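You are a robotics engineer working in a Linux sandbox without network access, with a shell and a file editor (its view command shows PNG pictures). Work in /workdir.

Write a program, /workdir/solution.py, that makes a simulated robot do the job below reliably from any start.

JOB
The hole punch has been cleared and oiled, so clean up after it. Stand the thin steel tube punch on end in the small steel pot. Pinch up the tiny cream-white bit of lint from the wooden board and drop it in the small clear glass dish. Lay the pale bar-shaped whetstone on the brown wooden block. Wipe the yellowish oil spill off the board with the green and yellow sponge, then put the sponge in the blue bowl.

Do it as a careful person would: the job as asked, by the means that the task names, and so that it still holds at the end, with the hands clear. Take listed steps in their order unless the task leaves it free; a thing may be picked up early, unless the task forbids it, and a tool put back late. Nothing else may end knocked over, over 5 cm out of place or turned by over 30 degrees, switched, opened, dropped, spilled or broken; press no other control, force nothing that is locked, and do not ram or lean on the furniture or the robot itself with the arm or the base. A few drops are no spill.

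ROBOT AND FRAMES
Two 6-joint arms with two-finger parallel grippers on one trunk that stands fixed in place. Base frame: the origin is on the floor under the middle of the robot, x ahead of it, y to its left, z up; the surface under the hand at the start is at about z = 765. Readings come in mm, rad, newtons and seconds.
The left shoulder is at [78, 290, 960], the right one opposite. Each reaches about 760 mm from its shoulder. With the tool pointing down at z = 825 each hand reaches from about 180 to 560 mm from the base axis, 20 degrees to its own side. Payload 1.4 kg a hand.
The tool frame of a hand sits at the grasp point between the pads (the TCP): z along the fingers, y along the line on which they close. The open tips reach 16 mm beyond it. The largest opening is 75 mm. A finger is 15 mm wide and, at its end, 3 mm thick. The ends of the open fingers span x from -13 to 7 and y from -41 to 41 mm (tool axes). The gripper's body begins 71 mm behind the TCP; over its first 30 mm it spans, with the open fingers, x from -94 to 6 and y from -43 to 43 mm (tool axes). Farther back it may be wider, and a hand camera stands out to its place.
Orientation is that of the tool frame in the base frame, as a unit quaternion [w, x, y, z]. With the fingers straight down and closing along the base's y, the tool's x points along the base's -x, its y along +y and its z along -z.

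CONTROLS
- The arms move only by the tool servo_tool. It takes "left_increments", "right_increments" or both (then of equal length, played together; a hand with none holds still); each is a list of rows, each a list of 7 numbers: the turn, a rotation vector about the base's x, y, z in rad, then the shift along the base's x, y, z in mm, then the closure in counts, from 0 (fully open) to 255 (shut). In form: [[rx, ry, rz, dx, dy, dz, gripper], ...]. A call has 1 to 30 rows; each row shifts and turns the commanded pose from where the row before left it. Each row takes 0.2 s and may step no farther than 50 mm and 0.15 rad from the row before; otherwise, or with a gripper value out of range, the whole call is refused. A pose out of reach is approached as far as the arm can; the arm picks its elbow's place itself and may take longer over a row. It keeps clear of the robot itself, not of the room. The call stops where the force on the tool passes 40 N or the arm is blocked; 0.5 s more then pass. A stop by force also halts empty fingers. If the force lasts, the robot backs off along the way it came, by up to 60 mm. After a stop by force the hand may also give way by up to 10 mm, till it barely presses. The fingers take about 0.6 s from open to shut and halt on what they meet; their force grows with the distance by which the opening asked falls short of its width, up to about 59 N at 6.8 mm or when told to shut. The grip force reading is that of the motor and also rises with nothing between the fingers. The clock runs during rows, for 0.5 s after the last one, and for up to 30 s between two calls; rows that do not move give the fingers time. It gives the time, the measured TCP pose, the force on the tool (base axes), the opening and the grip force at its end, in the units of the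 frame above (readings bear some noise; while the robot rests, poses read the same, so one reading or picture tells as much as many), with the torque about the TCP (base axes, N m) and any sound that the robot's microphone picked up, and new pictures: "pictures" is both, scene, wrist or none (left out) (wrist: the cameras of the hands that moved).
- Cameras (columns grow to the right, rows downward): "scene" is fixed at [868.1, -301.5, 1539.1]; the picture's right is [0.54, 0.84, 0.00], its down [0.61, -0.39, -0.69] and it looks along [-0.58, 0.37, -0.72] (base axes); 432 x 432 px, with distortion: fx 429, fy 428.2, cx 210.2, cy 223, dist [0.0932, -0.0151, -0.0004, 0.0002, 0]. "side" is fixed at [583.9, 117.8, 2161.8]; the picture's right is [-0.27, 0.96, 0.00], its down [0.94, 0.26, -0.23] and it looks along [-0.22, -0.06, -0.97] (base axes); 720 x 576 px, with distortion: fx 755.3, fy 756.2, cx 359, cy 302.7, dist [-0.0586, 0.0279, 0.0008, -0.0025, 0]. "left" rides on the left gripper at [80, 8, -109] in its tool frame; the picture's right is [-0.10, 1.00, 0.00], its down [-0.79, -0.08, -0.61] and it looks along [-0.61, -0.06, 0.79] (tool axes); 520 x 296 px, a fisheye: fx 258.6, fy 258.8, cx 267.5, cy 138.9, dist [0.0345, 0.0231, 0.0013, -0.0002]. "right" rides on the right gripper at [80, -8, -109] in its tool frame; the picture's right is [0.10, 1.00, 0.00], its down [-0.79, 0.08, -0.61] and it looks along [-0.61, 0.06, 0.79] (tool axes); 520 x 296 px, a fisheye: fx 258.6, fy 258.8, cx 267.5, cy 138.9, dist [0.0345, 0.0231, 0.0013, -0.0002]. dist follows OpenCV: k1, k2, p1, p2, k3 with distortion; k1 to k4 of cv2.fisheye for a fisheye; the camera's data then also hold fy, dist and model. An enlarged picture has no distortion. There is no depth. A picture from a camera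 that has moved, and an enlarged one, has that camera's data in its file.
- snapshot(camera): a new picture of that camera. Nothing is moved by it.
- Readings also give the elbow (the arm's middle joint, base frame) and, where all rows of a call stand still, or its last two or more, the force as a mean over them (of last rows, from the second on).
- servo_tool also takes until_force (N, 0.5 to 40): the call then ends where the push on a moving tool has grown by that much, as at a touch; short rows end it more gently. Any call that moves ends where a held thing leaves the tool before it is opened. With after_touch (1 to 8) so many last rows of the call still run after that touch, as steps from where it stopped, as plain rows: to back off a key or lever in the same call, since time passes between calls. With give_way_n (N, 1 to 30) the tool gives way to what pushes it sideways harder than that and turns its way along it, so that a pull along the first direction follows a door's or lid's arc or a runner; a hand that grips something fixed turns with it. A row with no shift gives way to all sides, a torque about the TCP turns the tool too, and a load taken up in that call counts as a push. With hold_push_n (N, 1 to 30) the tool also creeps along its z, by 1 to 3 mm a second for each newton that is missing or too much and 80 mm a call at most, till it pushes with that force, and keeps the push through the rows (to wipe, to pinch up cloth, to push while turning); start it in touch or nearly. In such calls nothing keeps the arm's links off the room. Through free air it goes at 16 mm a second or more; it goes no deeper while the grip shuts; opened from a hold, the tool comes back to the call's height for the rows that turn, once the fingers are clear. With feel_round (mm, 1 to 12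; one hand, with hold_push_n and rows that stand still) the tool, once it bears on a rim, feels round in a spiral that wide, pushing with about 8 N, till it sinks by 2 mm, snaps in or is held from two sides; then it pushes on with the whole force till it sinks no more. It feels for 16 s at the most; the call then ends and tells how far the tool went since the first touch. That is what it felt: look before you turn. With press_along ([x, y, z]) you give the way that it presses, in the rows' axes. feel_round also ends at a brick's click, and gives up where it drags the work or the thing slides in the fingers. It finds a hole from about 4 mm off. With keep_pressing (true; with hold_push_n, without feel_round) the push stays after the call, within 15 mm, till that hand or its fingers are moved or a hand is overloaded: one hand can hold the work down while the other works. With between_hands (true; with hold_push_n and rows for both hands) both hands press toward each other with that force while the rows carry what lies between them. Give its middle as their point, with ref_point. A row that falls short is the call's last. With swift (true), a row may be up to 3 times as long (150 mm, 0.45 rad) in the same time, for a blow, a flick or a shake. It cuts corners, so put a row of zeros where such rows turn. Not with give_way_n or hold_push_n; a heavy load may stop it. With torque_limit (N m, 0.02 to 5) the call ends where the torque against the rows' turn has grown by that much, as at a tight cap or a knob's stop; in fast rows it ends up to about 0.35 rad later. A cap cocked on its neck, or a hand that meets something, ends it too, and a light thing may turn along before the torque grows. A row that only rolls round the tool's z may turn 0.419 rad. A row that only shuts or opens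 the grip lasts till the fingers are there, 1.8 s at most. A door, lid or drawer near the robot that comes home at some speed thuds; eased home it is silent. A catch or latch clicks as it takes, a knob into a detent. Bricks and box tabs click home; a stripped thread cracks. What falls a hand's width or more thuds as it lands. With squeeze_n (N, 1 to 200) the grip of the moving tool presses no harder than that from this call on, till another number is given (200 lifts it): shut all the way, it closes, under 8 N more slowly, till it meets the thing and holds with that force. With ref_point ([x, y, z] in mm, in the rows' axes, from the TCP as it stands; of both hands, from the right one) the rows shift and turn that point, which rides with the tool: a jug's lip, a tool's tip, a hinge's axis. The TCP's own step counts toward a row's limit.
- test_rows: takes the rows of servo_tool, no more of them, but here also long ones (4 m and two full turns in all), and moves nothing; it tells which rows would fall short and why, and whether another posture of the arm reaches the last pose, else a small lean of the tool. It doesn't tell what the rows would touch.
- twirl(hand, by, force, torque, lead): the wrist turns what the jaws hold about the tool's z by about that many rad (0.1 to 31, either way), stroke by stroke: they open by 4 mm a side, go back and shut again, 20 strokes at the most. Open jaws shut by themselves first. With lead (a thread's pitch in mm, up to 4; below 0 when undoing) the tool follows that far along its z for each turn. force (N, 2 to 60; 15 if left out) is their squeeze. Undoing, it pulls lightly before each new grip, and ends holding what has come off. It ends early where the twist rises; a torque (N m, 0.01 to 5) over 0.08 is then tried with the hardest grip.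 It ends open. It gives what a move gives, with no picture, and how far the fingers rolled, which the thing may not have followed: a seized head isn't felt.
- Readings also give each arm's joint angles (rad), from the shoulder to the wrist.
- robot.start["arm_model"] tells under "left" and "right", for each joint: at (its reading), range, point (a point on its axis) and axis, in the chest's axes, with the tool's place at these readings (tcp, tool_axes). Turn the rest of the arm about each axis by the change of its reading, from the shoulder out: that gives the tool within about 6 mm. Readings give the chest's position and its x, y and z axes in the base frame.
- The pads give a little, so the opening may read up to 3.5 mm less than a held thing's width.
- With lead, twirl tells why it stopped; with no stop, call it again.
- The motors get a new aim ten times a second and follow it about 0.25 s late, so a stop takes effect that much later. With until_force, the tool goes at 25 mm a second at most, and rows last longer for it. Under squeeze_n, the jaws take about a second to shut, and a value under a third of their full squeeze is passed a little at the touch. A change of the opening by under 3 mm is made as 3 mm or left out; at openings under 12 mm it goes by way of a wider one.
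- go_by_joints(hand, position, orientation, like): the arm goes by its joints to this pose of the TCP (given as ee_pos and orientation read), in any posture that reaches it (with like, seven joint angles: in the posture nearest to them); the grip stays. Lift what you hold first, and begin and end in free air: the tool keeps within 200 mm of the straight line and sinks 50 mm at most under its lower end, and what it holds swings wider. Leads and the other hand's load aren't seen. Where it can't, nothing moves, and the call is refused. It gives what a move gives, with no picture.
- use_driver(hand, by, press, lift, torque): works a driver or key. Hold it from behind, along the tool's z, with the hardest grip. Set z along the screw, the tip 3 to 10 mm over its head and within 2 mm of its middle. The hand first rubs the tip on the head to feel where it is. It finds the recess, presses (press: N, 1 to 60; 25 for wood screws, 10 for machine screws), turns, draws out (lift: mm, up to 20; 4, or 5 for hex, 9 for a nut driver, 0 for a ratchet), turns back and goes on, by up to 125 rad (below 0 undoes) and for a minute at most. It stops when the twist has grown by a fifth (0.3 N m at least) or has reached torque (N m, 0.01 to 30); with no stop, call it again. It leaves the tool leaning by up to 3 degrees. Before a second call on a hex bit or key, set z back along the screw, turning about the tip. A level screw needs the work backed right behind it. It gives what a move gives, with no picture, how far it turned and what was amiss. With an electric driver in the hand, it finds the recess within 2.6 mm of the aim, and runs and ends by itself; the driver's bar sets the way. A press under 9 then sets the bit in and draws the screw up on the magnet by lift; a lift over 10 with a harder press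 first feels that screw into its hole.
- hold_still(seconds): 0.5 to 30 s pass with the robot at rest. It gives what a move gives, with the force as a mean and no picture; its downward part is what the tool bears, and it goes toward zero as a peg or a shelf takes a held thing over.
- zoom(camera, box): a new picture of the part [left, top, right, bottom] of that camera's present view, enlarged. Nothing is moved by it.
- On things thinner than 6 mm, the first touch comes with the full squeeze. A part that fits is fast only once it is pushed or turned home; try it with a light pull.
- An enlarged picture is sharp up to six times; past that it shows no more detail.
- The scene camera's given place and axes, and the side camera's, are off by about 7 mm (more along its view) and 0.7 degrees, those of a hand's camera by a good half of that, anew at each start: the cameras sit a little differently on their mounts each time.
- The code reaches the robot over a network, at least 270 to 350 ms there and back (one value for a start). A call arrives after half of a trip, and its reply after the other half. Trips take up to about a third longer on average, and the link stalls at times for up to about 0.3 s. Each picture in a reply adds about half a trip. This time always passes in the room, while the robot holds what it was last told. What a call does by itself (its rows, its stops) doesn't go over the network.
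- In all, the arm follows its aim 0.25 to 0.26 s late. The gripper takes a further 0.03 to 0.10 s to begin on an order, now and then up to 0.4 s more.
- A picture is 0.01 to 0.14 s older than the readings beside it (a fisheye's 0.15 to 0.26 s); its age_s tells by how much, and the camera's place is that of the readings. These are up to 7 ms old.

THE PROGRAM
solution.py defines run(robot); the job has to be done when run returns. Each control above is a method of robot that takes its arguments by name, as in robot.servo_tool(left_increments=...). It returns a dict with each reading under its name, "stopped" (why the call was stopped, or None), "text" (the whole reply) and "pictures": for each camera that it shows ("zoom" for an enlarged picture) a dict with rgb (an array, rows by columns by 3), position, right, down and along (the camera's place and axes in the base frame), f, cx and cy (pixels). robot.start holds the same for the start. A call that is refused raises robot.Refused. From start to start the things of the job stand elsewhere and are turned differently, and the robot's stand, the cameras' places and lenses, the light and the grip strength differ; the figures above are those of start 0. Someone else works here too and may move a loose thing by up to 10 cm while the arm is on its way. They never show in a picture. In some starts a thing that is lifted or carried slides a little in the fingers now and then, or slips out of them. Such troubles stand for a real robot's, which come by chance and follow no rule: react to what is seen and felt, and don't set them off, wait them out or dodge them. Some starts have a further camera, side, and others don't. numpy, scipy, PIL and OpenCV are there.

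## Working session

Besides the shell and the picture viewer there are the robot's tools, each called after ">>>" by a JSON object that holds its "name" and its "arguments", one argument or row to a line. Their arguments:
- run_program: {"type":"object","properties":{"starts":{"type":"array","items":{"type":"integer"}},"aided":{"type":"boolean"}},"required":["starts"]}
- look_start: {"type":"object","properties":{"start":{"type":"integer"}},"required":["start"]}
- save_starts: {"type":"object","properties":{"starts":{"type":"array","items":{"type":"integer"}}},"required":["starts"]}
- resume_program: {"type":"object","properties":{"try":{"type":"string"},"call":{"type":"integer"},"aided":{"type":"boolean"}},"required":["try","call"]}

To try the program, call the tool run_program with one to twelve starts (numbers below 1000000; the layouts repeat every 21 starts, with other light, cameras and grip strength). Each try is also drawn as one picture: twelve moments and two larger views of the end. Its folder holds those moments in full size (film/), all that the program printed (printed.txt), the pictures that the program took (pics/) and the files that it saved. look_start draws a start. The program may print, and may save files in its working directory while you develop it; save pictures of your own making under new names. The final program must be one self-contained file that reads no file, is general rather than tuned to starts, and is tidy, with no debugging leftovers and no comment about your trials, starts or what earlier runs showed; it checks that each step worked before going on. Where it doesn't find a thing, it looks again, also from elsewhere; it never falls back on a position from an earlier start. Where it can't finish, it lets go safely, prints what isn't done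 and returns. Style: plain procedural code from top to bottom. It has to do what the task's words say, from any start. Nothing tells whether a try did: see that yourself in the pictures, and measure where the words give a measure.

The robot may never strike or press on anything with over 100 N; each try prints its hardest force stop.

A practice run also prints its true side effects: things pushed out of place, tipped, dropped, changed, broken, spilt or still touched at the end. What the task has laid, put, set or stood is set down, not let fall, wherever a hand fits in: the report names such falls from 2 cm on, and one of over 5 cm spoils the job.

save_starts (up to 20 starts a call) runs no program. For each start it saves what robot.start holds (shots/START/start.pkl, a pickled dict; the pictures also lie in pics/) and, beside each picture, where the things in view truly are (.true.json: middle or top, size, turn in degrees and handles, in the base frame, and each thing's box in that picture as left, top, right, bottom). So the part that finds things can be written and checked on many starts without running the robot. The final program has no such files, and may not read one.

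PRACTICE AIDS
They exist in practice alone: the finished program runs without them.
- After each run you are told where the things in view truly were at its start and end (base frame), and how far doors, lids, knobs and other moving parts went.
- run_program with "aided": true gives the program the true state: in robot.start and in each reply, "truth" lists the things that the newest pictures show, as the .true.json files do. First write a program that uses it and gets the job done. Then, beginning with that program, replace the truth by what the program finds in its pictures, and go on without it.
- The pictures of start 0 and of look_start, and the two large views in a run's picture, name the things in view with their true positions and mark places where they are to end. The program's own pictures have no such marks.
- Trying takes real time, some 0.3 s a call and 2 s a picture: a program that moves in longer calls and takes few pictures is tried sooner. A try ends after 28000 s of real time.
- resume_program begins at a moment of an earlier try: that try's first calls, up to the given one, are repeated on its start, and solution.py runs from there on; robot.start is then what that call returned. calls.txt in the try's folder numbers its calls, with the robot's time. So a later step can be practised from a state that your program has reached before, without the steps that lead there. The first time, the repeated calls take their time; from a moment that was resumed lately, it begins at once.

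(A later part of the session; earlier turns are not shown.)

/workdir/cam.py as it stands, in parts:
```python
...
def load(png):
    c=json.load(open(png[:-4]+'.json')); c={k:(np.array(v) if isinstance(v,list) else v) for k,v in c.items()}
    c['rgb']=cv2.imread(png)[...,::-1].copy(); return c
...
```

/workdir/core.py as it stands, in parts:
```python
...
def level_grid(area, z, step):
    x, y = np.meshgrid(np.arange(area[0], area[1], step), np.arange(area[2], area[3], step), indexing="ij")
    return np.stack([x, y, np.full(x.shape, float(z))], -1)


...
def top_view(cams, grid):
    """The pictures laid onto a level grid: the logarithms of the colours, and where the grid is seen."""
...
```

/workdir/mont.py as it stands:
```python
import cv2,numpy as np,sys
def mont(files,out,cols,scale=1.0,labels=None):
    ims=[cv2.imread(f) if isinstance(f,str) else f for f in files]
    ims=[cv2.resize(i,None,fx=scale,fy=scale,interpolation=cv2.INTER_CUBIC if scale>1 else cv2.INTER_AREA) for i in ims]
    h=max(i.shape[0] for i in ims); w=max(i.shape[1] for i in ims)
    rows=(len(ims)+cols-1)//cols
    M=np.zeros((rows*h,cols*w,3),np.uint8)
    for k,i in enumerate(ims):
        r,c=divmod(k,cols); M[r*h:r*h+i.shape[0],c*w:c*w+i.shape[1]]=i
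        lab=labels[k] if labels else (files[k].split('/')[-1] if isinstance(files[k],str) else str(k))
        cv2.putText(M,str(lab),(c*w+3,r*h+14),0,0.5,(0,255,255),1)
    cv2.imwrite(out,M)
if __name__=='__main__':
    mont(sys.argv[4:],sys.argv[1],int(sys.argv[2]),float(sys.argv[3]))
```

```bash
cd /workdir; cat > lg.sh <<'E'
# lg.sh RUN from to [width]
awk -v a=$2 -v b=$3 '/^[0-9]/{n=$1} n>=a&&n<=b' runs/$1/log.txt | sed -E 's/ +/ /g; s/\[ /[/g; s/\.([] ])/\1/g; s/pick_up/pu/; s/put_down/pd/; s/ el [0-9.]+//' | cut -c1-${4:-170}
E
bash lg.sh 007_start4 20 60 | grep -v "find \(bowl\|sponge\|block\|stone\|oil\|pot\)" | head -42
cat > rv.py <<'E'
import pickle,numpy as np
from core import *
from mont import mont
def rec(run): return pickle.load(open(f'runs/{run}/rec.pkl','rb'))
def surveys(R):
    out=[];last=-9
    for r in R:
        if r[2]=='zoom' and 'survey' in r[1]:
            if r[0]!=last+1: out.append([])
            out[-1].append(r[4]['zoom']); last=r[0]
    return out
def crop(T,p,z,h,n=200):
    v,_=top_view(T,level_grid((p[0]-h,p[0]+h,p[1]-h,p[1]+h),z,2*h/n)); return (np.exp(v)-10).clip(0,255).astype(np.uint8)[:n,:n,::-1].copy()
def pics(R,ns): 
    D={r[0]:r for r in R}; return [list(D[n][4].values())[0]['rgb'][...,::-1].copy() for n in ns]
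E
python - <<'E'
from rv import *
ims=[]
for run,p in(('007_start0',(513,-201)),('007_start4',(636,-212))):
    for T in surveys(rec(run))[:2]: ims.append(crop(T,p,815,70,260))
R=rec('007_start4'); ns=[r[0] for r in R if r[2]=='snapshot']; print(ns)
mont(ims,'v/b.png',4); import cv2
mont([cv2.imread('v/b.png')[:,:520],cv2.imread('v/b.png')[:,520:]]+pics(R,ns[:6]),'v/a.png',2,1,['0','4']+ns)
E
```

```text
20 pu/settle r t36.5 1 d [-1 -1 2] p [373 -218 792] [60 -24 -3] F [1 1 -1] w 30.6 | to [377 -206 795] err [0 1 -2] 0.2
21 pu r t38.1 4 d [0 -1 -25] p [373 -218 776] [59 -24 -3] F [-2 -1 4] w 30.2 | to [377 -206 768] err [1 -0 8] 0.5
22 pu/grip r t39.7 3 d [0 0 0] p [375 -220 776] [59 -24 -4] F [1 1 4] w 5.4 
 TRUE 22 punch [373.0, -243.0, 768.0] yaw 62.0 tilt 30 [764.0, 772.0]
23 pu r t41.4 4 d [-1 -0 40] p [369 -221 800] [60 -25 -3] F [3 1 -2] w 5.4 
 TRUE 23 punch [365.0, -244.0, 791.0] yaw 62.0 tilt 31 [787.0, 796.0] | to [380 -208 816] err [-6 -1 -15] 1.4
24 pd/travel/settle r t42.6 2 d [-1 -0 40] p [369 -221 841] [60 -25 -3] F [2 1 -3] w 5.4 
 TRUE 24 punch [365.0, -245.0, 832.0] yaw 62.0 tilt 31 [827.0, 837.0] | to [374 -209 841] err [1 -0 0] 0.1
25 pd/travel r t46.7 16 d [256 6 90] p [624 -214 943] [10 61 -0] F [-6 -1 1] w 5.4 
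 TRUE 25 punch [639.0, -213.0, 905.0] yaw 14.0 tilt 83 [865.0, 944.0] | to [632 -197 907] err [-0 2 12] 1.0
 register [-8 -2.5 -0.6] [-0.3 -0.2 0.4]
28 pd/settle r t49.6 2 d [9 0 -19] p [631 -213 918] [9 59 1] F [-8 -1 2] w 5.4 
 TRUE 28 punch [645.0, -213.0, 879.0] yaw 9.0 tilt 82 [840.0, 918.0] | to [632 -197 899] err [-2 0 -6] 0.7
29 pd/settle r t50.6 1 d [2 -0 6] p [634 -214 923] [9 60 0] F [-3 0 -0] w 5.4 
 TRUE 29 punch [649.0, -213.0, 884.0] yaw 10.0 tilt 83 [844.0, 923.0] | to [632 -197 899] err [1 -0 -1] 0.3
30 pd/settle r t52.2 4 d [-0 1 -30] p [637 -214 900] [9 60 1] F [1 -1 3] w 5.4 
 TRUE 30 punch [652.0, -213.0, 862.0] yaw 11.0 tilt 83 [823.0, 901.0] | to [632 -197 868] err [3 -1 7] 0.8
31 pd/settle r t53.4 1 d [-3 1 -8] p [633 -213 891] [9 60 1] F [-4 -1 -1] w 5.4 
 TRUE 31 punch [648.0, -213.0, 852.0] yaw 10.0 tilt 83 [813.0, 891.0] | to [632 -197 868] err [-1 1 -2] 0.3
32 pd r t55.0 4 d [2 -1 -30] p [635 -214 861] [9 59 1] F [-4 -1 3] w 5.4 
 TRUE 32 punch [650.0, -213.0, 823.0] yaw 10.0 tilt 82 [784.0, 862.0] | to [632 -197 837] err [1 -1 0] 0.3
33 pd/let_go/grip r t56.6 3 d [0 0 0] p [635 -212 861] [9 59 1] F [-1 -0 1] w 17.6 
 TRUE 33 punch [653.0, -213.0, 807.0] yaw 9.0 tilt 78 [769.0, 846.0]
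34 pd/let_go r t58.3 4 d [-37 -7 45] p [601 -218 897] [9 59 1] F [5 0 -2] w 17.6 | to [597 -202 883] err [2 0 -10] 0.4
35 survey/park/travel r t61.9 13 d [-396 -324 73] p [199 -544 974] [-56 20 -0] F [-3 5 -3] w 74.9 | to [209 -513 960] err [-4 -1 5] 0.4
 is_in_place punch True cpu 18
 find dish s [500.8 23.2 782 ] -192 s0.54
 find dish s [500 22.5 782 ] -96 s0.55
 find lint s [362.8 61.5 768 ] -192 s0.59
 find lint s [362.8 61.5 768 ] -96 s0.59
 choose_grasp left (150, 0, 0)
47 pu/travel l t77.9 13 d [144 -470 -81] p [354 48 882] [-39 3 -1] F [-7 5 -1] w 74.9 | to [363 62 871] err [1 5 1] 1.2
 register [-0.2 0.7 2.2] [0 0.3 0.1]
 find lint w [362 62 768] -288 s0.80
49 pu/settle l t83.7 17 d [-2 -4 -55] p [353 41 822] [-136 0 2] F [4 -4 -1] w 74.9 | to [362 62 819] err [1 -3 -6] 1.2
50 pu/settle l t84.7 1 d [-1 3 6] p [352 44 828] [-136 1 2] F [4 -5 -1] w 74.9 | to [362 62 819] err [-1 -1 1] 0.6
 register [-5.2 0.5 -2.2] [0.8 -0.3 -0.4]
 find lint w [362.5 62.5 768 ] -384 s0.80
52 pu/settle l t88.6 29 d [30 160 -19] p [355 76 824] [-159 -1 5] F [2 -4 -0] w 26.6 ['left hand out of reach, approached as far as the arm can: row 7 (row 7: joint 6 at 
53 pu/settle l t89.6 23 d [26 128 -16] p [355 75 824] [-159 -1 4] F [2 -3 -1] w 26.6 ['left hand out of reach, approached as far as the arm can: row 1 (row 1: joint 6 at 
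54 pu/settle l t90.6 23 d [26 128 -15] p [354 76 824] [-159 -1 5] F [2 -2 -0] w 26.6 ['left hand out of reach, approached as far as the arm can: row 1 (row 1: joint 6 at 
55 pu l t91.7 28 d [28 128 -43] p [354 76 824] [-159 -1 5] F [2 -2 -0] w 26.6 ['left hand out of reach, approached as far as the arm can: row 1 (row 1: joint 6 at its end
[15, 17, 26, 48, 51]
```

```bash
cd /workdir; ls; wc -l core.py; sed -n 1,330p core.py
```

```text
cam.py
core.py
d1.py
d2.py
d3.py
d4.py
d5.py
d6.py
d7.py
d8.py
data.py
devlib.py
e1.py
e2.py
e3.py
kin.py
lg.sh
mont.py
obs.pkl
pick.py
pics
r1.py
r2.py
r3.py
r4.py
r5.py
r6.py
ref.npy
ref.py
reg.py
runs
rv.py
see.py
shim.py
shots
solution.py
start0
tab.py
v
858 core.py
"""Clean up after the hole punch.

The scene camera maps the board and finds the things on it. Before each grasp and each release the
hand's camera is matched to that map, which tells where the hand truly is. Lengths are in mm,
headings and pitches in degrees, joint angles in rad.
"""
import itertools
from types import SimpleNamespace

import cv2
import numpy as np
from scipy.optimize import least_squares
from scipy.spatial import ConvexHull
from scipy.spatial.transform import Rotation

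BOARD = 765.0
WORK_AREA = (170, 770, -470, 540)
UP = np.array([0.0, 0.0, 1.0])

# Height, length and width of each thing, whether it is round, and the least score that counts as seen.
# The things are looked for in this order, the plainest first.
SHAPES = {
    "bowl": (56, 140, 140, True, 0.45),
    "sponge": (32, 88, 58, False, 0.40),
    "block": (22, 118, 68, False, 0.42),
    "pot": (50, 48, 48, True, 0.52),
    "stone": (45, 197, 38, False, 0.45),
    "dish": (17, 53, 53, True, 0.36),
    "oil": (0, 62, 62, True, 0.50),
    "punch": (3, 78, 7, False, 0.36),
    "lint": (3, 8, 8, True, 0.40),
}

# How each thing is taken and put down. pad: the place along the fingers that grips it, at `level` over
# the board and `shifts` from its middle; pitches: the leans of the hand, the best first; press: how far
# the fingertips are pressed onto the board; widths: the openings that mean it is held; rest: the height
# over the board at which it is let go; rise: the height over that place from which it is lowered.
HANDLING = {
    "punch": SimpleNamespace(goal="pot", pad=12, level=4, shifts=(17,), pitches=(-28, -22, -15, -8, 0), opening=30,
                             press=12, squeeze=200, widths=(2, 10), weight=0, rest=32, rise=62, release=18),
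    "lint": SimpleNamespace(goal="dish", pad=13, level=3, shifts=(0,), pitches=(0, 10, 20, 30, 40), opening=27,
                            press=12, squeeze=200, widths=(1, 12), weight=0, rest=16, rise=55, release=24),
    "stone": SimpleNamespace(goal="block", pad=0, level=32, shifts=(0, -8, -16), pitches=range(15, 56, 5), opening=56,
                             press=0, squeeze=200, widths=(25, 48), weight=6.5, rest=22, rise=28, release=56),
    "sponge": SimpleNamespace(goal="bowl", pad=0, level=27, shifts=(0,), pitches=(10, 0, 20, 30, 40), opening=75,
                              press=0, squeeze=12, widths=(15, 66), weight=0, rest=24, rise=52, release=75),
}

JOINTS = [0, 1, 3, 4, 5, 6]
STIFFNESS = np.array([80, 80, 80, 10, 10, 10]) * 1000.0
ERROR_SPREAD = np.array([0.015, 0.015, 0.015, 0.04, 0.04, 0.05, 10, 10, 4])
LEAST_ELBOW = 0.62


class Setback(Exception):
    """A step went wrong and has to be begun again."""


# ---------------------------------------------------------------- geometry

def unit(yaw):
    a = np.radians(yaw)
    return np.array([np.cos(a), np.sin(a), 0.0])


def facing(heading, pitch):
    """The tool's axes with the fingers down and leaning by `pitch` toward `heading`."""
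    return Rotation.from_euler("ZY", [heading, -pitch], degrees=True).as_matrix() @ np.diag([-1.0, 1, -1])


def turned(rotvec):
    return Rotation.from_rotvec(rotvec).as_matrix()


def turn_between(start, end):
    return Rotation.from_matrix(end @ np.swapaxes(start, -1, -2)).as_rotvec()


def outside(name, yaw, x, y):
    """How far the offsets x, y from a thing's middle lie outside its outline."""
    _, length, width, is_round, _ = SHAPES[name]
    if is_round:
        return np.hypot(x, y) - width / 2
    c, s, _ = unit(yaw)
    return np.maximum(abs(c * x + s * y) - length / 2, abs(c * y - s * x) - width / 2)


def body_of(thing):
    """Points round the top and the foot of a thing."""
    height, length, width, is_round, _ = SHAPES[thing.name]
    if is_round:
        rim = [unit(a) * width / 2 for a in range(0, 360, 20)]
    else:
        rim = [unit(thing.yaw) * u * length + unit(thing.yaw + 90) * v * width
               for u in np.linspace(-0.5, 0.5, 11) for v in (-0.5, 0, 0.5)]
    return np.vstack([thing.top + rim, thing.top + rim - height * UP])


def hand_parts(opening):
    """Points on the two fingers, the gripper's body and its camera, in the tool frame."""
    profile = ((16, -4, 3), (0, -13, 6), (-15, -30, 10), (-30, -48, 15), (-43, -65, 20), (-55, -80, 24), (-71, -94, 24))
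    fingers = [[(x, side * (opening / 2 + y), z) for z, back, thick in profile
                for x in np.linspace(back, 6, 4) for y in (0, thick)] for side in (-1, 1)]
    body = list(itertools.product(np.linspace(-94, 6, 5), np.linspace(-55, 55, 5), (-71, -100, -130)))
    camera = list(itertools.product((35, 65, 96), (-24, 0, 24), (-92, -126)))
    return [np.array(part, float) for part in (*fingers, body, camera)]


def clearance(job, points, places, axes, skip):
    """For each pose, the least distance from the tool's points to the things that are not skipped."""
    world = places[:, None] + points @ np.swapaxes(axes, 1, 2)
    gaps = [np.maximum(outside(t.name, t.yaw, world[..., 0] - t.top[0], world[..., 1] - t.top[1]),
                       world[..., 2] - t.top[2]).min(1)
            for name, t in job.things.items() if name not in (*skip, "oil", "lint")]
    return np.min(gaps + [np.full(len(places), 100.0)], 0)


# ---------------------------------------------------------------- pictures

def project(cam, points):
    d = (np.asarray(points, float) - cam["position"]) @ np.array([cam["right"], cam["down"], cam["along"]]).T
    depth = np.maximum(d[..., 2], 1e-3)
    x, y = d[..., 0] / depth, d[..., 1] / depth
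    k, scale = cam.get("dist"), 1
    if k is not None and cam["model"] == "fisheye":
        r = np.hypot(x, y) + 1e-9
        scale = np.arctan(r) * np.polyval([k[3], k[2], k[1], k[0], 1], np.arctan(r) ** 2) / r
    elif k is not None:
        scale = np.polyval([k[4], k[1], k[0], 1], np.minimum(x * x + y * y, 1.5))
    return np.stack([cam["cx"] + cam["f"] * x * scale, cam["cy"] + cam.get("fy", cam["f"]) * y * scale], -1)


def carried(cam, axes, place):
    """The camera turned by `axes` about the origin and then shifted to `place`."""
    return dict(cam, position=axes @ cam["position"] + place, **{k: axes @ cam[k] for k in ("right", "down", "along")})


def hide(cam, bodies, margin):
    """The camera with these convex bodies, grown by the margin, left out of its view."""
    clear = cam.get("clear", np.ones(cam["rgb"].shape[:2], np.uint8)).copy()
    grow = margin * np.vstack([np.eye(3), -np.eye(3)])
    for body in bodies:
        points = (body[:, None] + grow).reshape(-1, 3)
        points = points[(points - cam["position"]) @ cam["along"] > 5]
        if len(points):
            cv2.fillConvexPoly(clear, cv2.convexHull(project(cam, points).clip(-9999, 9999).astype(np.int32)), 0)
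    return dict(cam, clear=clear)


def around(place, half):
    return (max(place[0] - half, WORK_AREA[0] - 40), min(place[0] + half, WORK_AREA[1] + 40),
            max(place[1] - half, WORK_AREA[2] - 40), min(place[1] + half, WORK_AREA[3] + 40))


def level_grid(area, z, step):
    x, y = np.meshgrid(np.arange(area[0], area[1], step), np.arange(area[2], area[3], step), indexing="ij")
    return np.stack([x, y, np.full(x.shape, float(z))], -1)


def blur(image, sigma):
    return cv2.GaussianBlur(image, (0, 0), sigma)


def top_view(cams, grid):
    """The pictures laid onto a level grid: the logarithms of the colours, and where the grid is seen."""
    total = np.zeros(grid.shape, np.float32)
    weight = np.zeros(grid.shape[:2], np.float32)
    step = grid[1, 0, 0] - grid[0, 0, 0]
    for cam in cams:
        uv = project(cam, grid).astype(np.float32).clip(-9, 9999)
        distance = np.linalg.norm(grid - cam["position"], axis=-1)
        seen = cv2.remap(hide(cam, [], 0)["clear"], uv, None, cv2.INTER_NEAREST)
        seen *= distance < 3.5 * (cam["position"][2] - grid[0, 0, 2])
        if seen.any():
            w = cv2.distanceTransform(seen, cv2.DIST_L2, 3).clip(0, 20)
            smooth = blur(cam["rgb"].astype(np.float32), 0.4 * step * cam["f"] / np.median(distance[seen > 0]))
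            total += w[..., None] * cv2.remap(smooth, uv, None, cv2.INTER_LINEAR, borderMode=cv2.BORDER_REPLICATE)
            weight += w
    return np.log(total / (weight[..., None] + 1e-6) + 10), weight > 0


def against_board(view, seen, board, size):
    """The view less the running median of the board's colours over `size` pixels."""
    board = board & seen if (board & seen).any() else seen
    filled = np.where(board[..., None], view, np.median(view[board], 0))
    median = cv2.medianBlur((filled * 45).round().astype(np.uint8), min(int(size) | 1, 151))
    return ((view - median / 45) * seen[..., None]).astype(np.float32)


def tint(name, view):
    """How much each spot has the colour of the thing: about 1 on it and 0 on the board."""
    r, g, b = view[..., 0], view[..., 1], view[..., 2]
    return {"bowl": (b - r) / 0.6, "sponge": np.minimum(g - r, g - b + 0.3) / 0.4, "block": (r - g) / 0.15, "pot": -g / 0.9,
            "stone": (b - 0.6 * r) / 0.2, "dish": g, "oil": (2 * g - r - b) / 0.15, "punch": (b - r) / 0.15,
            "lint": np.minimum(r, b) / 0.4}[name]


def edge_field(view, seen, faint):
    """Edges as complex numbers: twice the gradient's angle, and of length 1 where they are not faint."""
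    g = (cv2.Sobel(view, cv2.CV_32F, 0, 1) + 1j * cv2.Sobel(view, cv2.CV_32F, 1, 0)) / 8
    return (g * g).mean(2) / ((abs(g) ** 2).mean(2) + faint ** 2) * cv2.erode(seen.astype(np.uint8), np.ones((3, 3)))


def mean_under(image, kernel):
    """At every place, the image's mean under the kernel; for complex ones, the part that agrees."""
    kernel = kernel / abs(kernel).sum()
    parts = [(image.real, kernel.real)] + [(image.imag, kernel.imag)] * np.iscomplexobj(image)
    return sum(cv2.filter2D(i.astype(np.float32), -1, k.astype(np.float32), borderType=cv2.BORDER_CONSTANT)
               for i, k in parts)


def board_edges(tiles):
    """The edges of the largest wood-coloured region, as half planes."""
    grid = level_grid(WORK_AREA, BOARD, 4)
    view, seen = top_view(tiles, grid)
    view = view - np.median(view[seen], 0)
    wood = seen & (abs(view[..., 0] - view[..., 2]) < 0.15) & (view[..., 1] > -0.6)
    wood = cv2.morphologyEx(wood.astype(np.uint8), cv2.MORPH_OPEN, np.ones((7, 7)))
    _, labels, stats, _ = cv2.connectedComponentsWithStats(cv2.dilate(wood, np.ones((9, 9))))
    return ConvexHull(grid[(labels == 1 + stats[1:, 4].argmax()) & (wood > 0)][:, :2]).equations


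def off_board(job, points):
    return (points[..., :2] @ job.edges[:, :2].T + job.edges[:, 2]).max(-1)


def best_match(job, name, cams, centre, reach, step, yaws, lift):
    """The place and turn within reach of the centre at which the thing's outline and colour fit best."""
    height, length, width, is_round, _ = SHAPES[name]
    grid = level_grid(around(centre, reach + length / 2 + width / 4 + height + 35), BOARD + lift + height, step)
    view, seen = top_view(cams, grid)
    best = SimpleNamespace(name=name, top=centre, yaw=yaws[0], score=0.0)
    if not seen.any():
        return best
    edges = edge_field(view, seen, 0.02 if name == "dish" else 0.035)
    board = off_board(job, grid) < 8
    view = against_board(view, seen, board, (30 + 3 * width + 1.5 * length) / step)
    colour = tint(name, view).clip(-0.15, 1.3)
    clutter = np.where(seen, abs(view @ [[0, 3, 0], [0.7, -3, -1.5], [0, 0, 1.5]]).max(2).clip(0, 0.6), 0.12)
    allowed = board & (np.linalg.norm((grid - centre)[..., :2], axis=-1) <= reach)
    eye = cams[0]["position"]
    foot = (eye - centre)[:2] * height / (eye[2] - BOARD - lift)
    band = 4 + width / 8
    n = int((np.hypot(length, width) / 2 + np.linalg.norm(foot) + 3 * band) / step) + 2
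    x, y = np.mgrid[-n:n + 1, -n:n + 1] * step
    for yaw in yaws[:1] if is_round else yaws:
        c, s, _ = unit(yaw)
        along, across = c * x + s * y, c * y - s * x
        top = outside(name, yaw, x, y)
        taper = 20 if name == "bowl" else 0
        body = np.min([outside(name, yaw, x - t * foot[0], y - t * foot[1]) + t * taper for t in np.linspace(0, 1, 9)], 0)
        normal = np.gradient(top, step, axis=0) + 1j * np.gradient(top, step, axis=1)
        outline = mean_under(edges, normal ** 2 * np.exp(-(top / max(0.8 * step, 0.02 * width + 0.8)) ** 2 / 2))
        if name == "dish":
            spoke = x - 0.55 * foot[0] + 1j * (y - 0.55 * foot[1])
            star = np.exp(8j * np.angle(spoke)) * (abs(spoke) > 4) * (abs(spoke) < 16)
            fine = colour - blur(colour, 2 / step)
            contrast = 1.3 * np.hypot(mean_under(fine, star.real), mean_under(fine, star.imag))
            contrast /= mean_under(abs(fine), abs(star)) + 0.02
        else:
            ring = (body > band / 3) & (body < 4 * band / 3)
            sector = (across > 0) + 2 * (along > 0) * is_round
            beside = np.array([mean_under(colour, ring * (sector == k) * 1.0) for k in np.unique(sector)])
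            contrast = mean_under(colour, (top < 0) * 1.0) - (beside.mean(0) if name == "pot" else beside.max(0))
        score = contrast if name == "oil" else np.sqrt(outline.clip(0) * contrast.clip(0))
        if name == "stone":
            streak = (abs(along) < 50) * (abs(across) < 14) * np.where(abs(across) < 4.5, -2.1, 1)
            score *= 0.7 + 0.3 * (mean_under(view[..., 1], streak) / 0.06).clip(0, 1)
        if name in ("dish", "punch", "lint"):
            score -= 2 * (mean_under(clutter, (body > 0.7 * band) * (body < 3 * band) * 1.0) - 0.1).clip(0)
        at = np.unravel_index((score * allowed).argmax(), score.shape)
        if allowed[at] and score[at] > best.score:
            best = SimpleNamespace(name=name, top=grid[at], yaw=yaw, score=float(score[at]))
    return best


def find(job, name, cams, near=None, reach=700, lift=0, least=None):
    """The thing as these pictures show it, within reach of where `near` is, or None."""
    centre, yaw = (near.top, near.yaw) if near else (np.array([470, 35, BOARD]), 0)
    step = 1.25 if name in ("dish", "punch", "lint") else 2 if name in ("pot", "oil") else 4
    rough = best_match(job, name, cams, centre, reach, step, yaw + np.arange(-90, 90, 6), lift)
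    thing = best_match(job, name, cams, rough.top, 12, min(step, 2), rough.yaw + np.arange(-6, 7, 1.5), lift)
    return thing if max(rough.score, thing.score) >= (least or SHAPES[name][4]) else None


def grain(cams, grid):
    """The fine texture of the top view, and where it is seen."""
    view, seen = top_view(cams, grid)
    w = seen.astype(np.float32)
    fine, coarse = (blur(view.mean(2) * w, s) / (blur(w, s) + 1e-4) for s in (0.7, 5))
    return np.tanh((fine - coarse) * w / 0.08), seen


def matching_spots(cam, tiles, grid, half, search, stride):
    """Spots of the board as the camera places them, and where the same spots lie on the map."""
    mine, seen = grain([cam], grid)
    mapped, known = grain(tiles, grid)
    mapped = cv2.copyMakeBorder(mapped, search, search, search, search, cv2.BORDER_CONSTANT)
    step = grid[1, 0, 0] - grid[0, 0, 0]
    pairs = []
    for i, j in itertools.product(range(half, grid.shape[0] - half, stride), range(half, grid.shape[1] - half, stride)):
        patch = np.s_[i - half:i + half + 1, j - half:j + half + 1]
        if (seen[patch] & known[patch]).mean() < 0.85:
            continue
        fit = cv2.matchTemplate(mapped[i - half:i + half + 2 * search + 1, j - half:j + half + 2 * search + 1],
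                                mine[patch], cv2.TM_CCOEFF_NORMED)
        _, peak, _, (b, a) = cv2.minMaxLoc(fit)
        if peak > 0.4 and 0 < a < 2 * search and 0 < b < 2 * search:
            da, db = ((lo - hi) / (2 * (lo + hi - 2 * peak) - 1e-9)
                      for lo, hi in ((fit[a - 1, b], fit[a + 1, b]), (fit[a, b - 1], fit[a, b + 1])))
            pairs.append((grid[i, j], grid[i, j] + step * np.array([a + da - search, b + db - search, 0])))
    return np.array(pairs)


def register(lens, place, axes, tiles):
    """The shift and turn of the tool that make its camera's picture agree with the map, or None."""
    def camera(change):
        return carried(lens, turned(change[3:]) @ axes, place + change[:3])

    change = np.zeros(6)
    area = around(place + 70 * axes[:, 2], 230 + (place[2] - BOARD) / 2)
    for step, half, search, stride, tolerance in ((2.5, 12, 26, 5, 4), (2.5, 12, 8, 6, 2.5), (1.25, 18, 5, 10, 1.5)):
        pairs = matching_spots(camera(change), tiles, level_grid(area, BOARD, step), half, search, stride)
        if len(pairs) < 20:
            return None
        agree = cv2.findHomography(pairs[:, 0, :2], pairs[:, 1, :2], cv2.RANSAC, tolerance, maxIters=3000)[1]
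        pairs = pairs[agree.ravel() > 0]
        if len(pairs) < 20:
            return None
        pixels = project(camera(change), pairs[:, 0])
```

```bash
cd /workdir; sed -n 330,620p core.py
```

```text
        pixels = project(camera(change), pairs[:, 0])
        change = least_squares(lambda c: np.r_[(project(camera(c), pairs[:, 1]) - pixels).ravel(), c[:3] / 6, c[3:] * 40],
                               change, loss="soft_l1", x_scale=[2] * 3 + [0.01] * 3).x
    return change if len(pairs) >= 35 else None


def lens_shift(lens):
    """How far the camera truly sits from its given place, by the outline of the open fingers, and a score."""
    outer = ((40.3, 12), (41.3, 10), (42.2, 5), (43, 0), (44, -5), (45, -10), (46.7, -15), (48.5, -20), (50.5, -25),
             (52.5, -30))
    inner = ((36.2, 10), (35.2, 5), (34.2, 0), (33.2, -5))
    pairs = ([((y - 1.2, z), (y + 1.2, z)) for y, z in outer] + [((y + 1.2, z), (y - 1.2, z)) for y, z in inner]
             + [((38.6, 12), (38.6, 17.5))] * 4)
    points = np.array([[(6, side * pair[k][0], pair[k][1]) for side in (-1, 1) for pair in pairs] for k in (0, 1)])
    light = blur(np.log(lens["rgb"].mean(2).astype(np.float32) + 10), 0.6)
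    axes = np.array([lens["right"], lens["down"], lens["along"]])
    shift = np.zeros(3)
    for across, along in ((np.arange(-11, 11.1, 0.5), np.arange(-10, 11, 2)), (np.arange(-0.6, 0.7, 0.2), np.arange(-2, 2.1, 0.5))):
        trials = shift + np.array(list(itertools.product(across, across, along))) @ axes
        on, off = (cv2.remap(light, uv, None, cv2.INTER_LINEAR)
                   for uv in project(lens, points[:, None] - trials[None, :, None]).astype(np.float32))
        scores = (off - on).clip(-0.3, 0.9).mean(1)
        shift = trials[scores.argmax()]
    return shift, scores.max()


# ---------------------------------------------------------------- the arms

def make_arm(start, side):
    model = start["arm_model"][side]
    chest = np.array(start["chest position"])
    axes = np.array(model["axis"])[JOINTS]
    limits = np.array(model["range"])[JOINTS] + [0.04, -0.04]
    limits[2, 0] = LEAST_ELBOW
    return SimpleNamespace(side=side, sign=1 if side == "left" else -1, at=np.array(model["at"])[JOINTS], limits=limits,
                           pivots=np.array(model["point"])[JOINTS] + chest, axes=axes / np.linalg.norm(axes, axis=1)[:, None],
                           tcp=np.array(model["tcp"]) + chest, tool=Rotation.from_matrix(np.array(model["tool_axes"]).T).as_matrix(),
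                           error=np.zeros(9), mount=np.zeros(3), mount_score=0.45, opening=75, weight=0, load=None)


def forward(arm, q):
    """For rows of joint angles: the tool's places and axes, the Jacobians and the joints' places."""
    turn, shift = np.eye(3)[None], np.zeros((len(q), 3))
    axes, pivots = [], []
    for i in range(6):
        pivots.append(turn @ arm.pivots[i] + shift)
        turn = turn @ turned(np.outer(q[:, i] - arm.at[i], arm.axes[i]))
        shift = pivots[i] - turn @ arm.pivots[i]
        axes.append(turn @ arm.axes[i])
    places, axes, pivots = turn @ arm.tcp + shift, np.stack(axes, 1), np.stack(pivots, 1)
    jacobians = np.concatenate([np.cross(axes, places[:, None] - pivots), axes], 2).transpose(0, 2, 1)
    return places, turn @ arm.tool, jacobians, pivots


def inverse(arm, places, axes):
    """The joint readings that bring the tool nearest to these poses on the map, and what they miss by."""
    q = np.tile(arm.at, (len(places), 1))
    scale = np.array([1, 1, 1, 400, 400, 400])
    free = np.ones(q.shape)
    for _ in range(30):
        at, turn, jacobians, _ = forward(arm, q + arm.error[:6])
        miss = np.hstack([places - arm.error[6:] - at, turn_between(turn, axes)]) * scale
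        jacobians = jacobians * scale[:, None]
        pull = (miss[:, None] @ jacobians)[:, 0]
        free = np.where(pull < 0, q > arm.limits[:, 0], q < arm.limits[:, 1])
        jacobians = jacobians * free[:, None]
        step = np.linalg.solve(jacobians.transpose(0, 2, 1) @ jacobians + 25 * np.eye(6), (pull * free)[..., None])[..., 0]
        q = np.clip(q + step / np.maximum(1, abs(step).max(1, keepdims=True) / 0.4), *arm.limits.T)
    return q, np.linalg.norm(miss, axis=1)


def joints(job, arm):
    return np.array(job.now[arm.side + "_joint angles"])[None, JOINTS]


def pose(job, arm):
    """Where the tool truly is on the map, as far as is known."""
    places, axes, _, _ = forward(arm, joints(job, arm) + arm.error[:6])
    return places[0] + arm.error[6:], axes[0]


def bearing(arm, place):
    return np.degrees(np.arctan2(place[1] - arm.pivots[0, 1], place[0] - arm.pivots[0, 0]))


def tool_points(arm, opening, load):
    return np.vstack(hand_parts(opening) + ([load.points] if load else []))


def command_for(arm, q):
    """The pose to ask for so that the soft joints come to rest at q under the weight in the hand."""
    places, axes, _, _ = forward(arm, q + forward(arm, q)[2][:, 2] * arm.weight / STIFFNESS)
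    return places[0], axes[0]


def servo(job, arm, steps, **options):
    """Play these turns and shifts; a stop by force or a lost load is a setback."""
    rows = [[*map(float, step), round(255 * (1 - arm.opening / 75))] for step in steps]
    for first in range(0, len(rows), 30):
        job.now = job.robot.servo_tool(**{arm.side + "_increments": rows[first:first + 30]}, **options)
        if arm.load and job.now[arm.side + "_width"] < HANDLING[arm.load.name].widths[0]:
            name, arm.load, arm.weight = arm.load.name, None, 0
            job.things[name].top = pose(job, arm)[0]
            raise Setback(f"the {name} left the fingers")
        if job.now["stopped"]:
            raise Setback(job.now["stopped"])


def move(job, arm, place, axes, speed=40, weight=None):
    """Go straight to a pose, by `speed` mm a row; `weight` is what the hand bears from then on."""
    start, start_axes = command_for(arm, joints(job, arm))
    arm.weight = arm.weight if weight is None else weight
    end, end_axes = command_for(arm, inverse(arm, place[None], axes[None])[0])
    step = np.r_[turn_between(start_axes, end_axes), end - start]
    rows = int(max(np.linalg.norm(step[3:]) / speed, np.linalg.norm(step[:3]) / (0.04 + speed / 400))) + 1
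    servo(job, arm, [step / rows] * rows)


def settle(job, arm, place, axes, speed=25, tolerance=2.5):
    """Go to a pose, and make up for what the joints' friction leaves of the way."""
    for _ in range(3):
        move(job, arm, place, axes, speed)
        if np.linalg.norm(pose(job, arm)[0] - place) < tolerance:
            break


def grip(job, arm, opening, **options):
    arm.opening = opening
    servo(job, arm, np.zeros((3, 6)), **options)


def travel(job, arm, place, axes):
    """Go to a pose by the lowest way that keeps clear of the board and the things on it."""
    start, start_axes = pose(job, arm)
    points = tool_points(arm, job.now[arm.side + "_width"], arm.load)
    share = np.linspace(0, 1, 30)[:, None]
    turns = turned(share * turn_between(start_axes, axes)) @ start_axes
    for height in np.arange(min(start[2], place[2]), 1000, 10):
        first, last = (np.r_[p[:2], max(p[2], height)] for p in (start, place))
        way = first + share * (last - first)
        lowest = (way[:, 2:] + turns[:, 2] @ points.T).min()
        if lowest > BOARD + 25 and clearance(job, points, way, turns, [arm.load.name] if arm.load else []).min() > 20:
            break
    speed = 18 if arm.weight else 28 if arm.load else 40
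    if first[2] > start[2] + 3:
        settle(job, arm, first, start_axes, speed, 8)
    move(job, arm, last, axes, speed)
    if last[2] > place[2] + 3:
        move(job, arm, place, axes, speed)


def park(job, arm):
    """Take the arm out of the scene camera's view of the board."""
    place = arm.pivots[0] * [1, 1, 0] + 260 * unit(55 * arm.sign) + (BOARD + 195) * UP
    if np.linalg.norm(pose(job, arm)[0] - place) > 60:
        travel(job, arm, place, facing(55 * arm.sign, 15))


# ---------------------------------------------------------------- looking

def scene_pictures(job, area, span):
    """Enlarged pictures, each about `span` mm wide, that cover the area, with the robot left out of them."""
    cam = job.robot.start["pictures"]["scene"]
    size = np.array(cam["rgb"].shape[1::-1])
    grid = level_grid(area, BOARD + 20, 20).reshape(-1, 3)
    uv = project(cam, grid)
    uv = uv[((uv >= 0) & (uv < size)).all(1)]
    if len(uv) < 10:
        return []
    low, extent = uv.min(0), np.ptp(uv, axis=0)
    counts = np.ceil(extent / (span * cam["f"] / np.linalg.norm(grid.mean(0) - cam["position"]))).astype(int)
    side = int((extent / counts).max()) + 4
    pictures = []
    for corner in itertools.product(*(np.linspace(a, a + b - side, n) for a, b, n in zip(low, extent, counts))):
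        left, top = np.clip(corner, 0, size - side).astype(int).tolist()
        if ((uv > [left, top]) & (uv < [left + side, top + side])).all(1).sum() > 8:
            pictures.append(job.robot.zoom(camera="scene", box=[left, top, left + side, top + side])["pictures"]["zoom"])
    for arm in job.arms:
        place, axes = pose(job, arm)
        pivots = forward(arm, joints(job, arm) + arm.error[:6])[3][0] + arm.error[6:]
        parts = hand_parts(job.now[arm.side + "_width"]) + ([arm.load.points] if arm.load else [])
        links = [pivots[i:i + 2] for i in range(5)]
        pictures = [hide(hide(p, links, 65), [place + part @ axes.T for part in parts], 7) for p in pictures]
    return pictures


def hand_picture(job, arm, picture=None):
    """A picture of the hand's camera, placed on the map; what that takes corrects the arm's model."""
    picture = picture or job.robot.snapshot(camera=arm.side)["pictures"][arm.side]
    read_axes = Rotation.from_quat(np.roll(job.now[arm.side + "_orientation"], -1)).as_matrix()
    lens = carried(picture, read_axes.T, -read_axes.T @ job.now[arm.side + "_ee_pos"])
    width = job.now[arm.side + "_width"]
    if width > 74:
        shift, score = lens_shift(lens)
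        if score > arm.mount_score:
            arm.mount, arm.mount_score = shift, score
    lens = hide(carried(lens, np.eye(3), arm.mount), hand_parts(width)[:3] + ([arm.load.points] if arm.load else []), 4)
    change = register(lens, *pose(job, arm), job.tiles)
    if change is not None:
        effect = np.hstack([forward(arm, joints(job, arm) + arm.error[:6])[2][0], np.eye(6, 3)]) * ERROR_SPREAD
        noise = np.diag([0.5, 0.5, 0.5, 0.003, 0.003, 0.003]) ** 2
        arm.error = arm.error + ERROR_SPREAD * (effect.T @ np.linalg.solve(effect @ effect.T + noise, change))
    place, axes = pose(job, arm)
    return carried(lens, axes, place)


def without_others(job, cams, names):
    bodies = [body_of(job.things[name]) for name in names if name in job.things and name != "oil"]
    return [hide(cam, bodies, 7) for cam in cams]


def plainer_than(job, name):
    """The things that could be taken for this one, and those that are already put away."""
    order = list(SHAPES)
    return [other for other in order if other != name and (order.index(other) < order.index(name) or other in job.done)]


def survey(job):
    """Map the board afresh with the arms out of the way."""
    for arm in job.arms:
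        park(job, arm)
    job.tiles = scene_pictures(job, WORK_AREA, 330)
    if job.edges is None:
        job.edges = board_edges(job.tiles)


def find_all(job):
    """Find on the map what is still to be dealt with; a match near where it was counts for more."""
    for name in SHAPES:
        if name not in job.done:
            old = job.things.pop(name, None)
            cams = without_others(job, job.tiles, plainer_than(job, name))
            nearby, anywhere = old and find(job, name, cams, old, 140), find(job, name, cams)
            if nearby or anywhere:
                job.things[name] = anywhere if anywhere and (not nearby or anywhere.score > nearby.score + 0.1) else nearby


def search(job, name):
    """Look over the board with the hands' cameras for a thing that the scene camera does not show."""
    for arm in job.arms:
        for heading, distance in itertools.product((15, -25, -60), (250, 400)):
            place = arm.pivots[0] * [1, 1, 0] + distance * unit(heading * arm.sign) + (BOARD + 150) * UP
            travel(job, arm, place, facing(heading * arm.sign, 10))
            thing = find(job, name, without_others(job, [hand_picture(job, arm)], plainer_than(job, name)))
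            if thing:
                job.things[name] = thing
                return
        park(job, arm)
    raise Setback(f"the {name} is nowhere to be seen")


def has_moved(job, arm, name):
    """Look at the thing from where the hand is, note where it lies, and tell whether that is elsewhere."""
    old = job.things[name]
    others = [other for other in plainer_than(job, name) if not arm.load or other != arm.load.name]
    close = without_others(job, [hand_picture(job, arm)], others)
    new = name in ("punch", "lint") and find(job, name, close, old, 12, 0, 0.6 * SHAPES[name][4])
    if new:
        new.score = old.score
        job.things[name] = new
    else:
        scene = without_others(job, scene_pictures(job, around(old.top, 120 + SHAPES[name][1] / 2), 480), others)
        least = max(SHAPES[name][4], 0.72 * old.score)
        new = find(job, name, scene, old, 120, 0, least) or find(job, name, close, old, 120, 0, least) or old
    moved = np.linalg.norm(new.top - old.top) > 12 or (not SHAPES[name][3] and abs(new.yaw - old.yaw) > 10)
    if moved:
        job.things[name] = new
    return moved


# ---------------------------------------------------------------- planning

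def strain(job, arm, poses, rise, points, skip):
    """The cost of each pose: out of reach there or `rise` above, nearly stretched out, or close to things."""
    places, axes = (np.array(part) for part in zip(*poses))
    q, miss = inverse(arm, np.vstack([places, places + rise * UP]), np.vstack([axes, axes]))
    cost = 2 * miss.clip(0, 50) + 5 * (0.95 - q[:, 2]).clip(0) + 5 * (abs(q[:, 5]) - 1.6).clip(0)
    gap = clearance(job, points, places, axes, skip)
    return cost.reshape(2, -1).max(0) + 0.06 * (25 - gap).clip(0) + 0.4 * (5 - gap).clip(0)


def grasp_pose(thing, turn, pitch, shift):
    how = HANDLING[thing.name]
    axes = facing(thing.yaw + turn, pitch)
    return np.r_[thing.top[:2], BOARD + how.level] + shift * unit(thing.yaw + turn) - how.pad * axes[:, 2], axes


def as_load(thing, place, axes):
    """The thing as the hand holds it at this pose: its points, and the one that is to go to the goal."""
    heading = np.degrees(np.arctan2(-axes[0, 1], axes[1, 1]))
    anchor = np.r_[thing.top[:2], BOARD]
```

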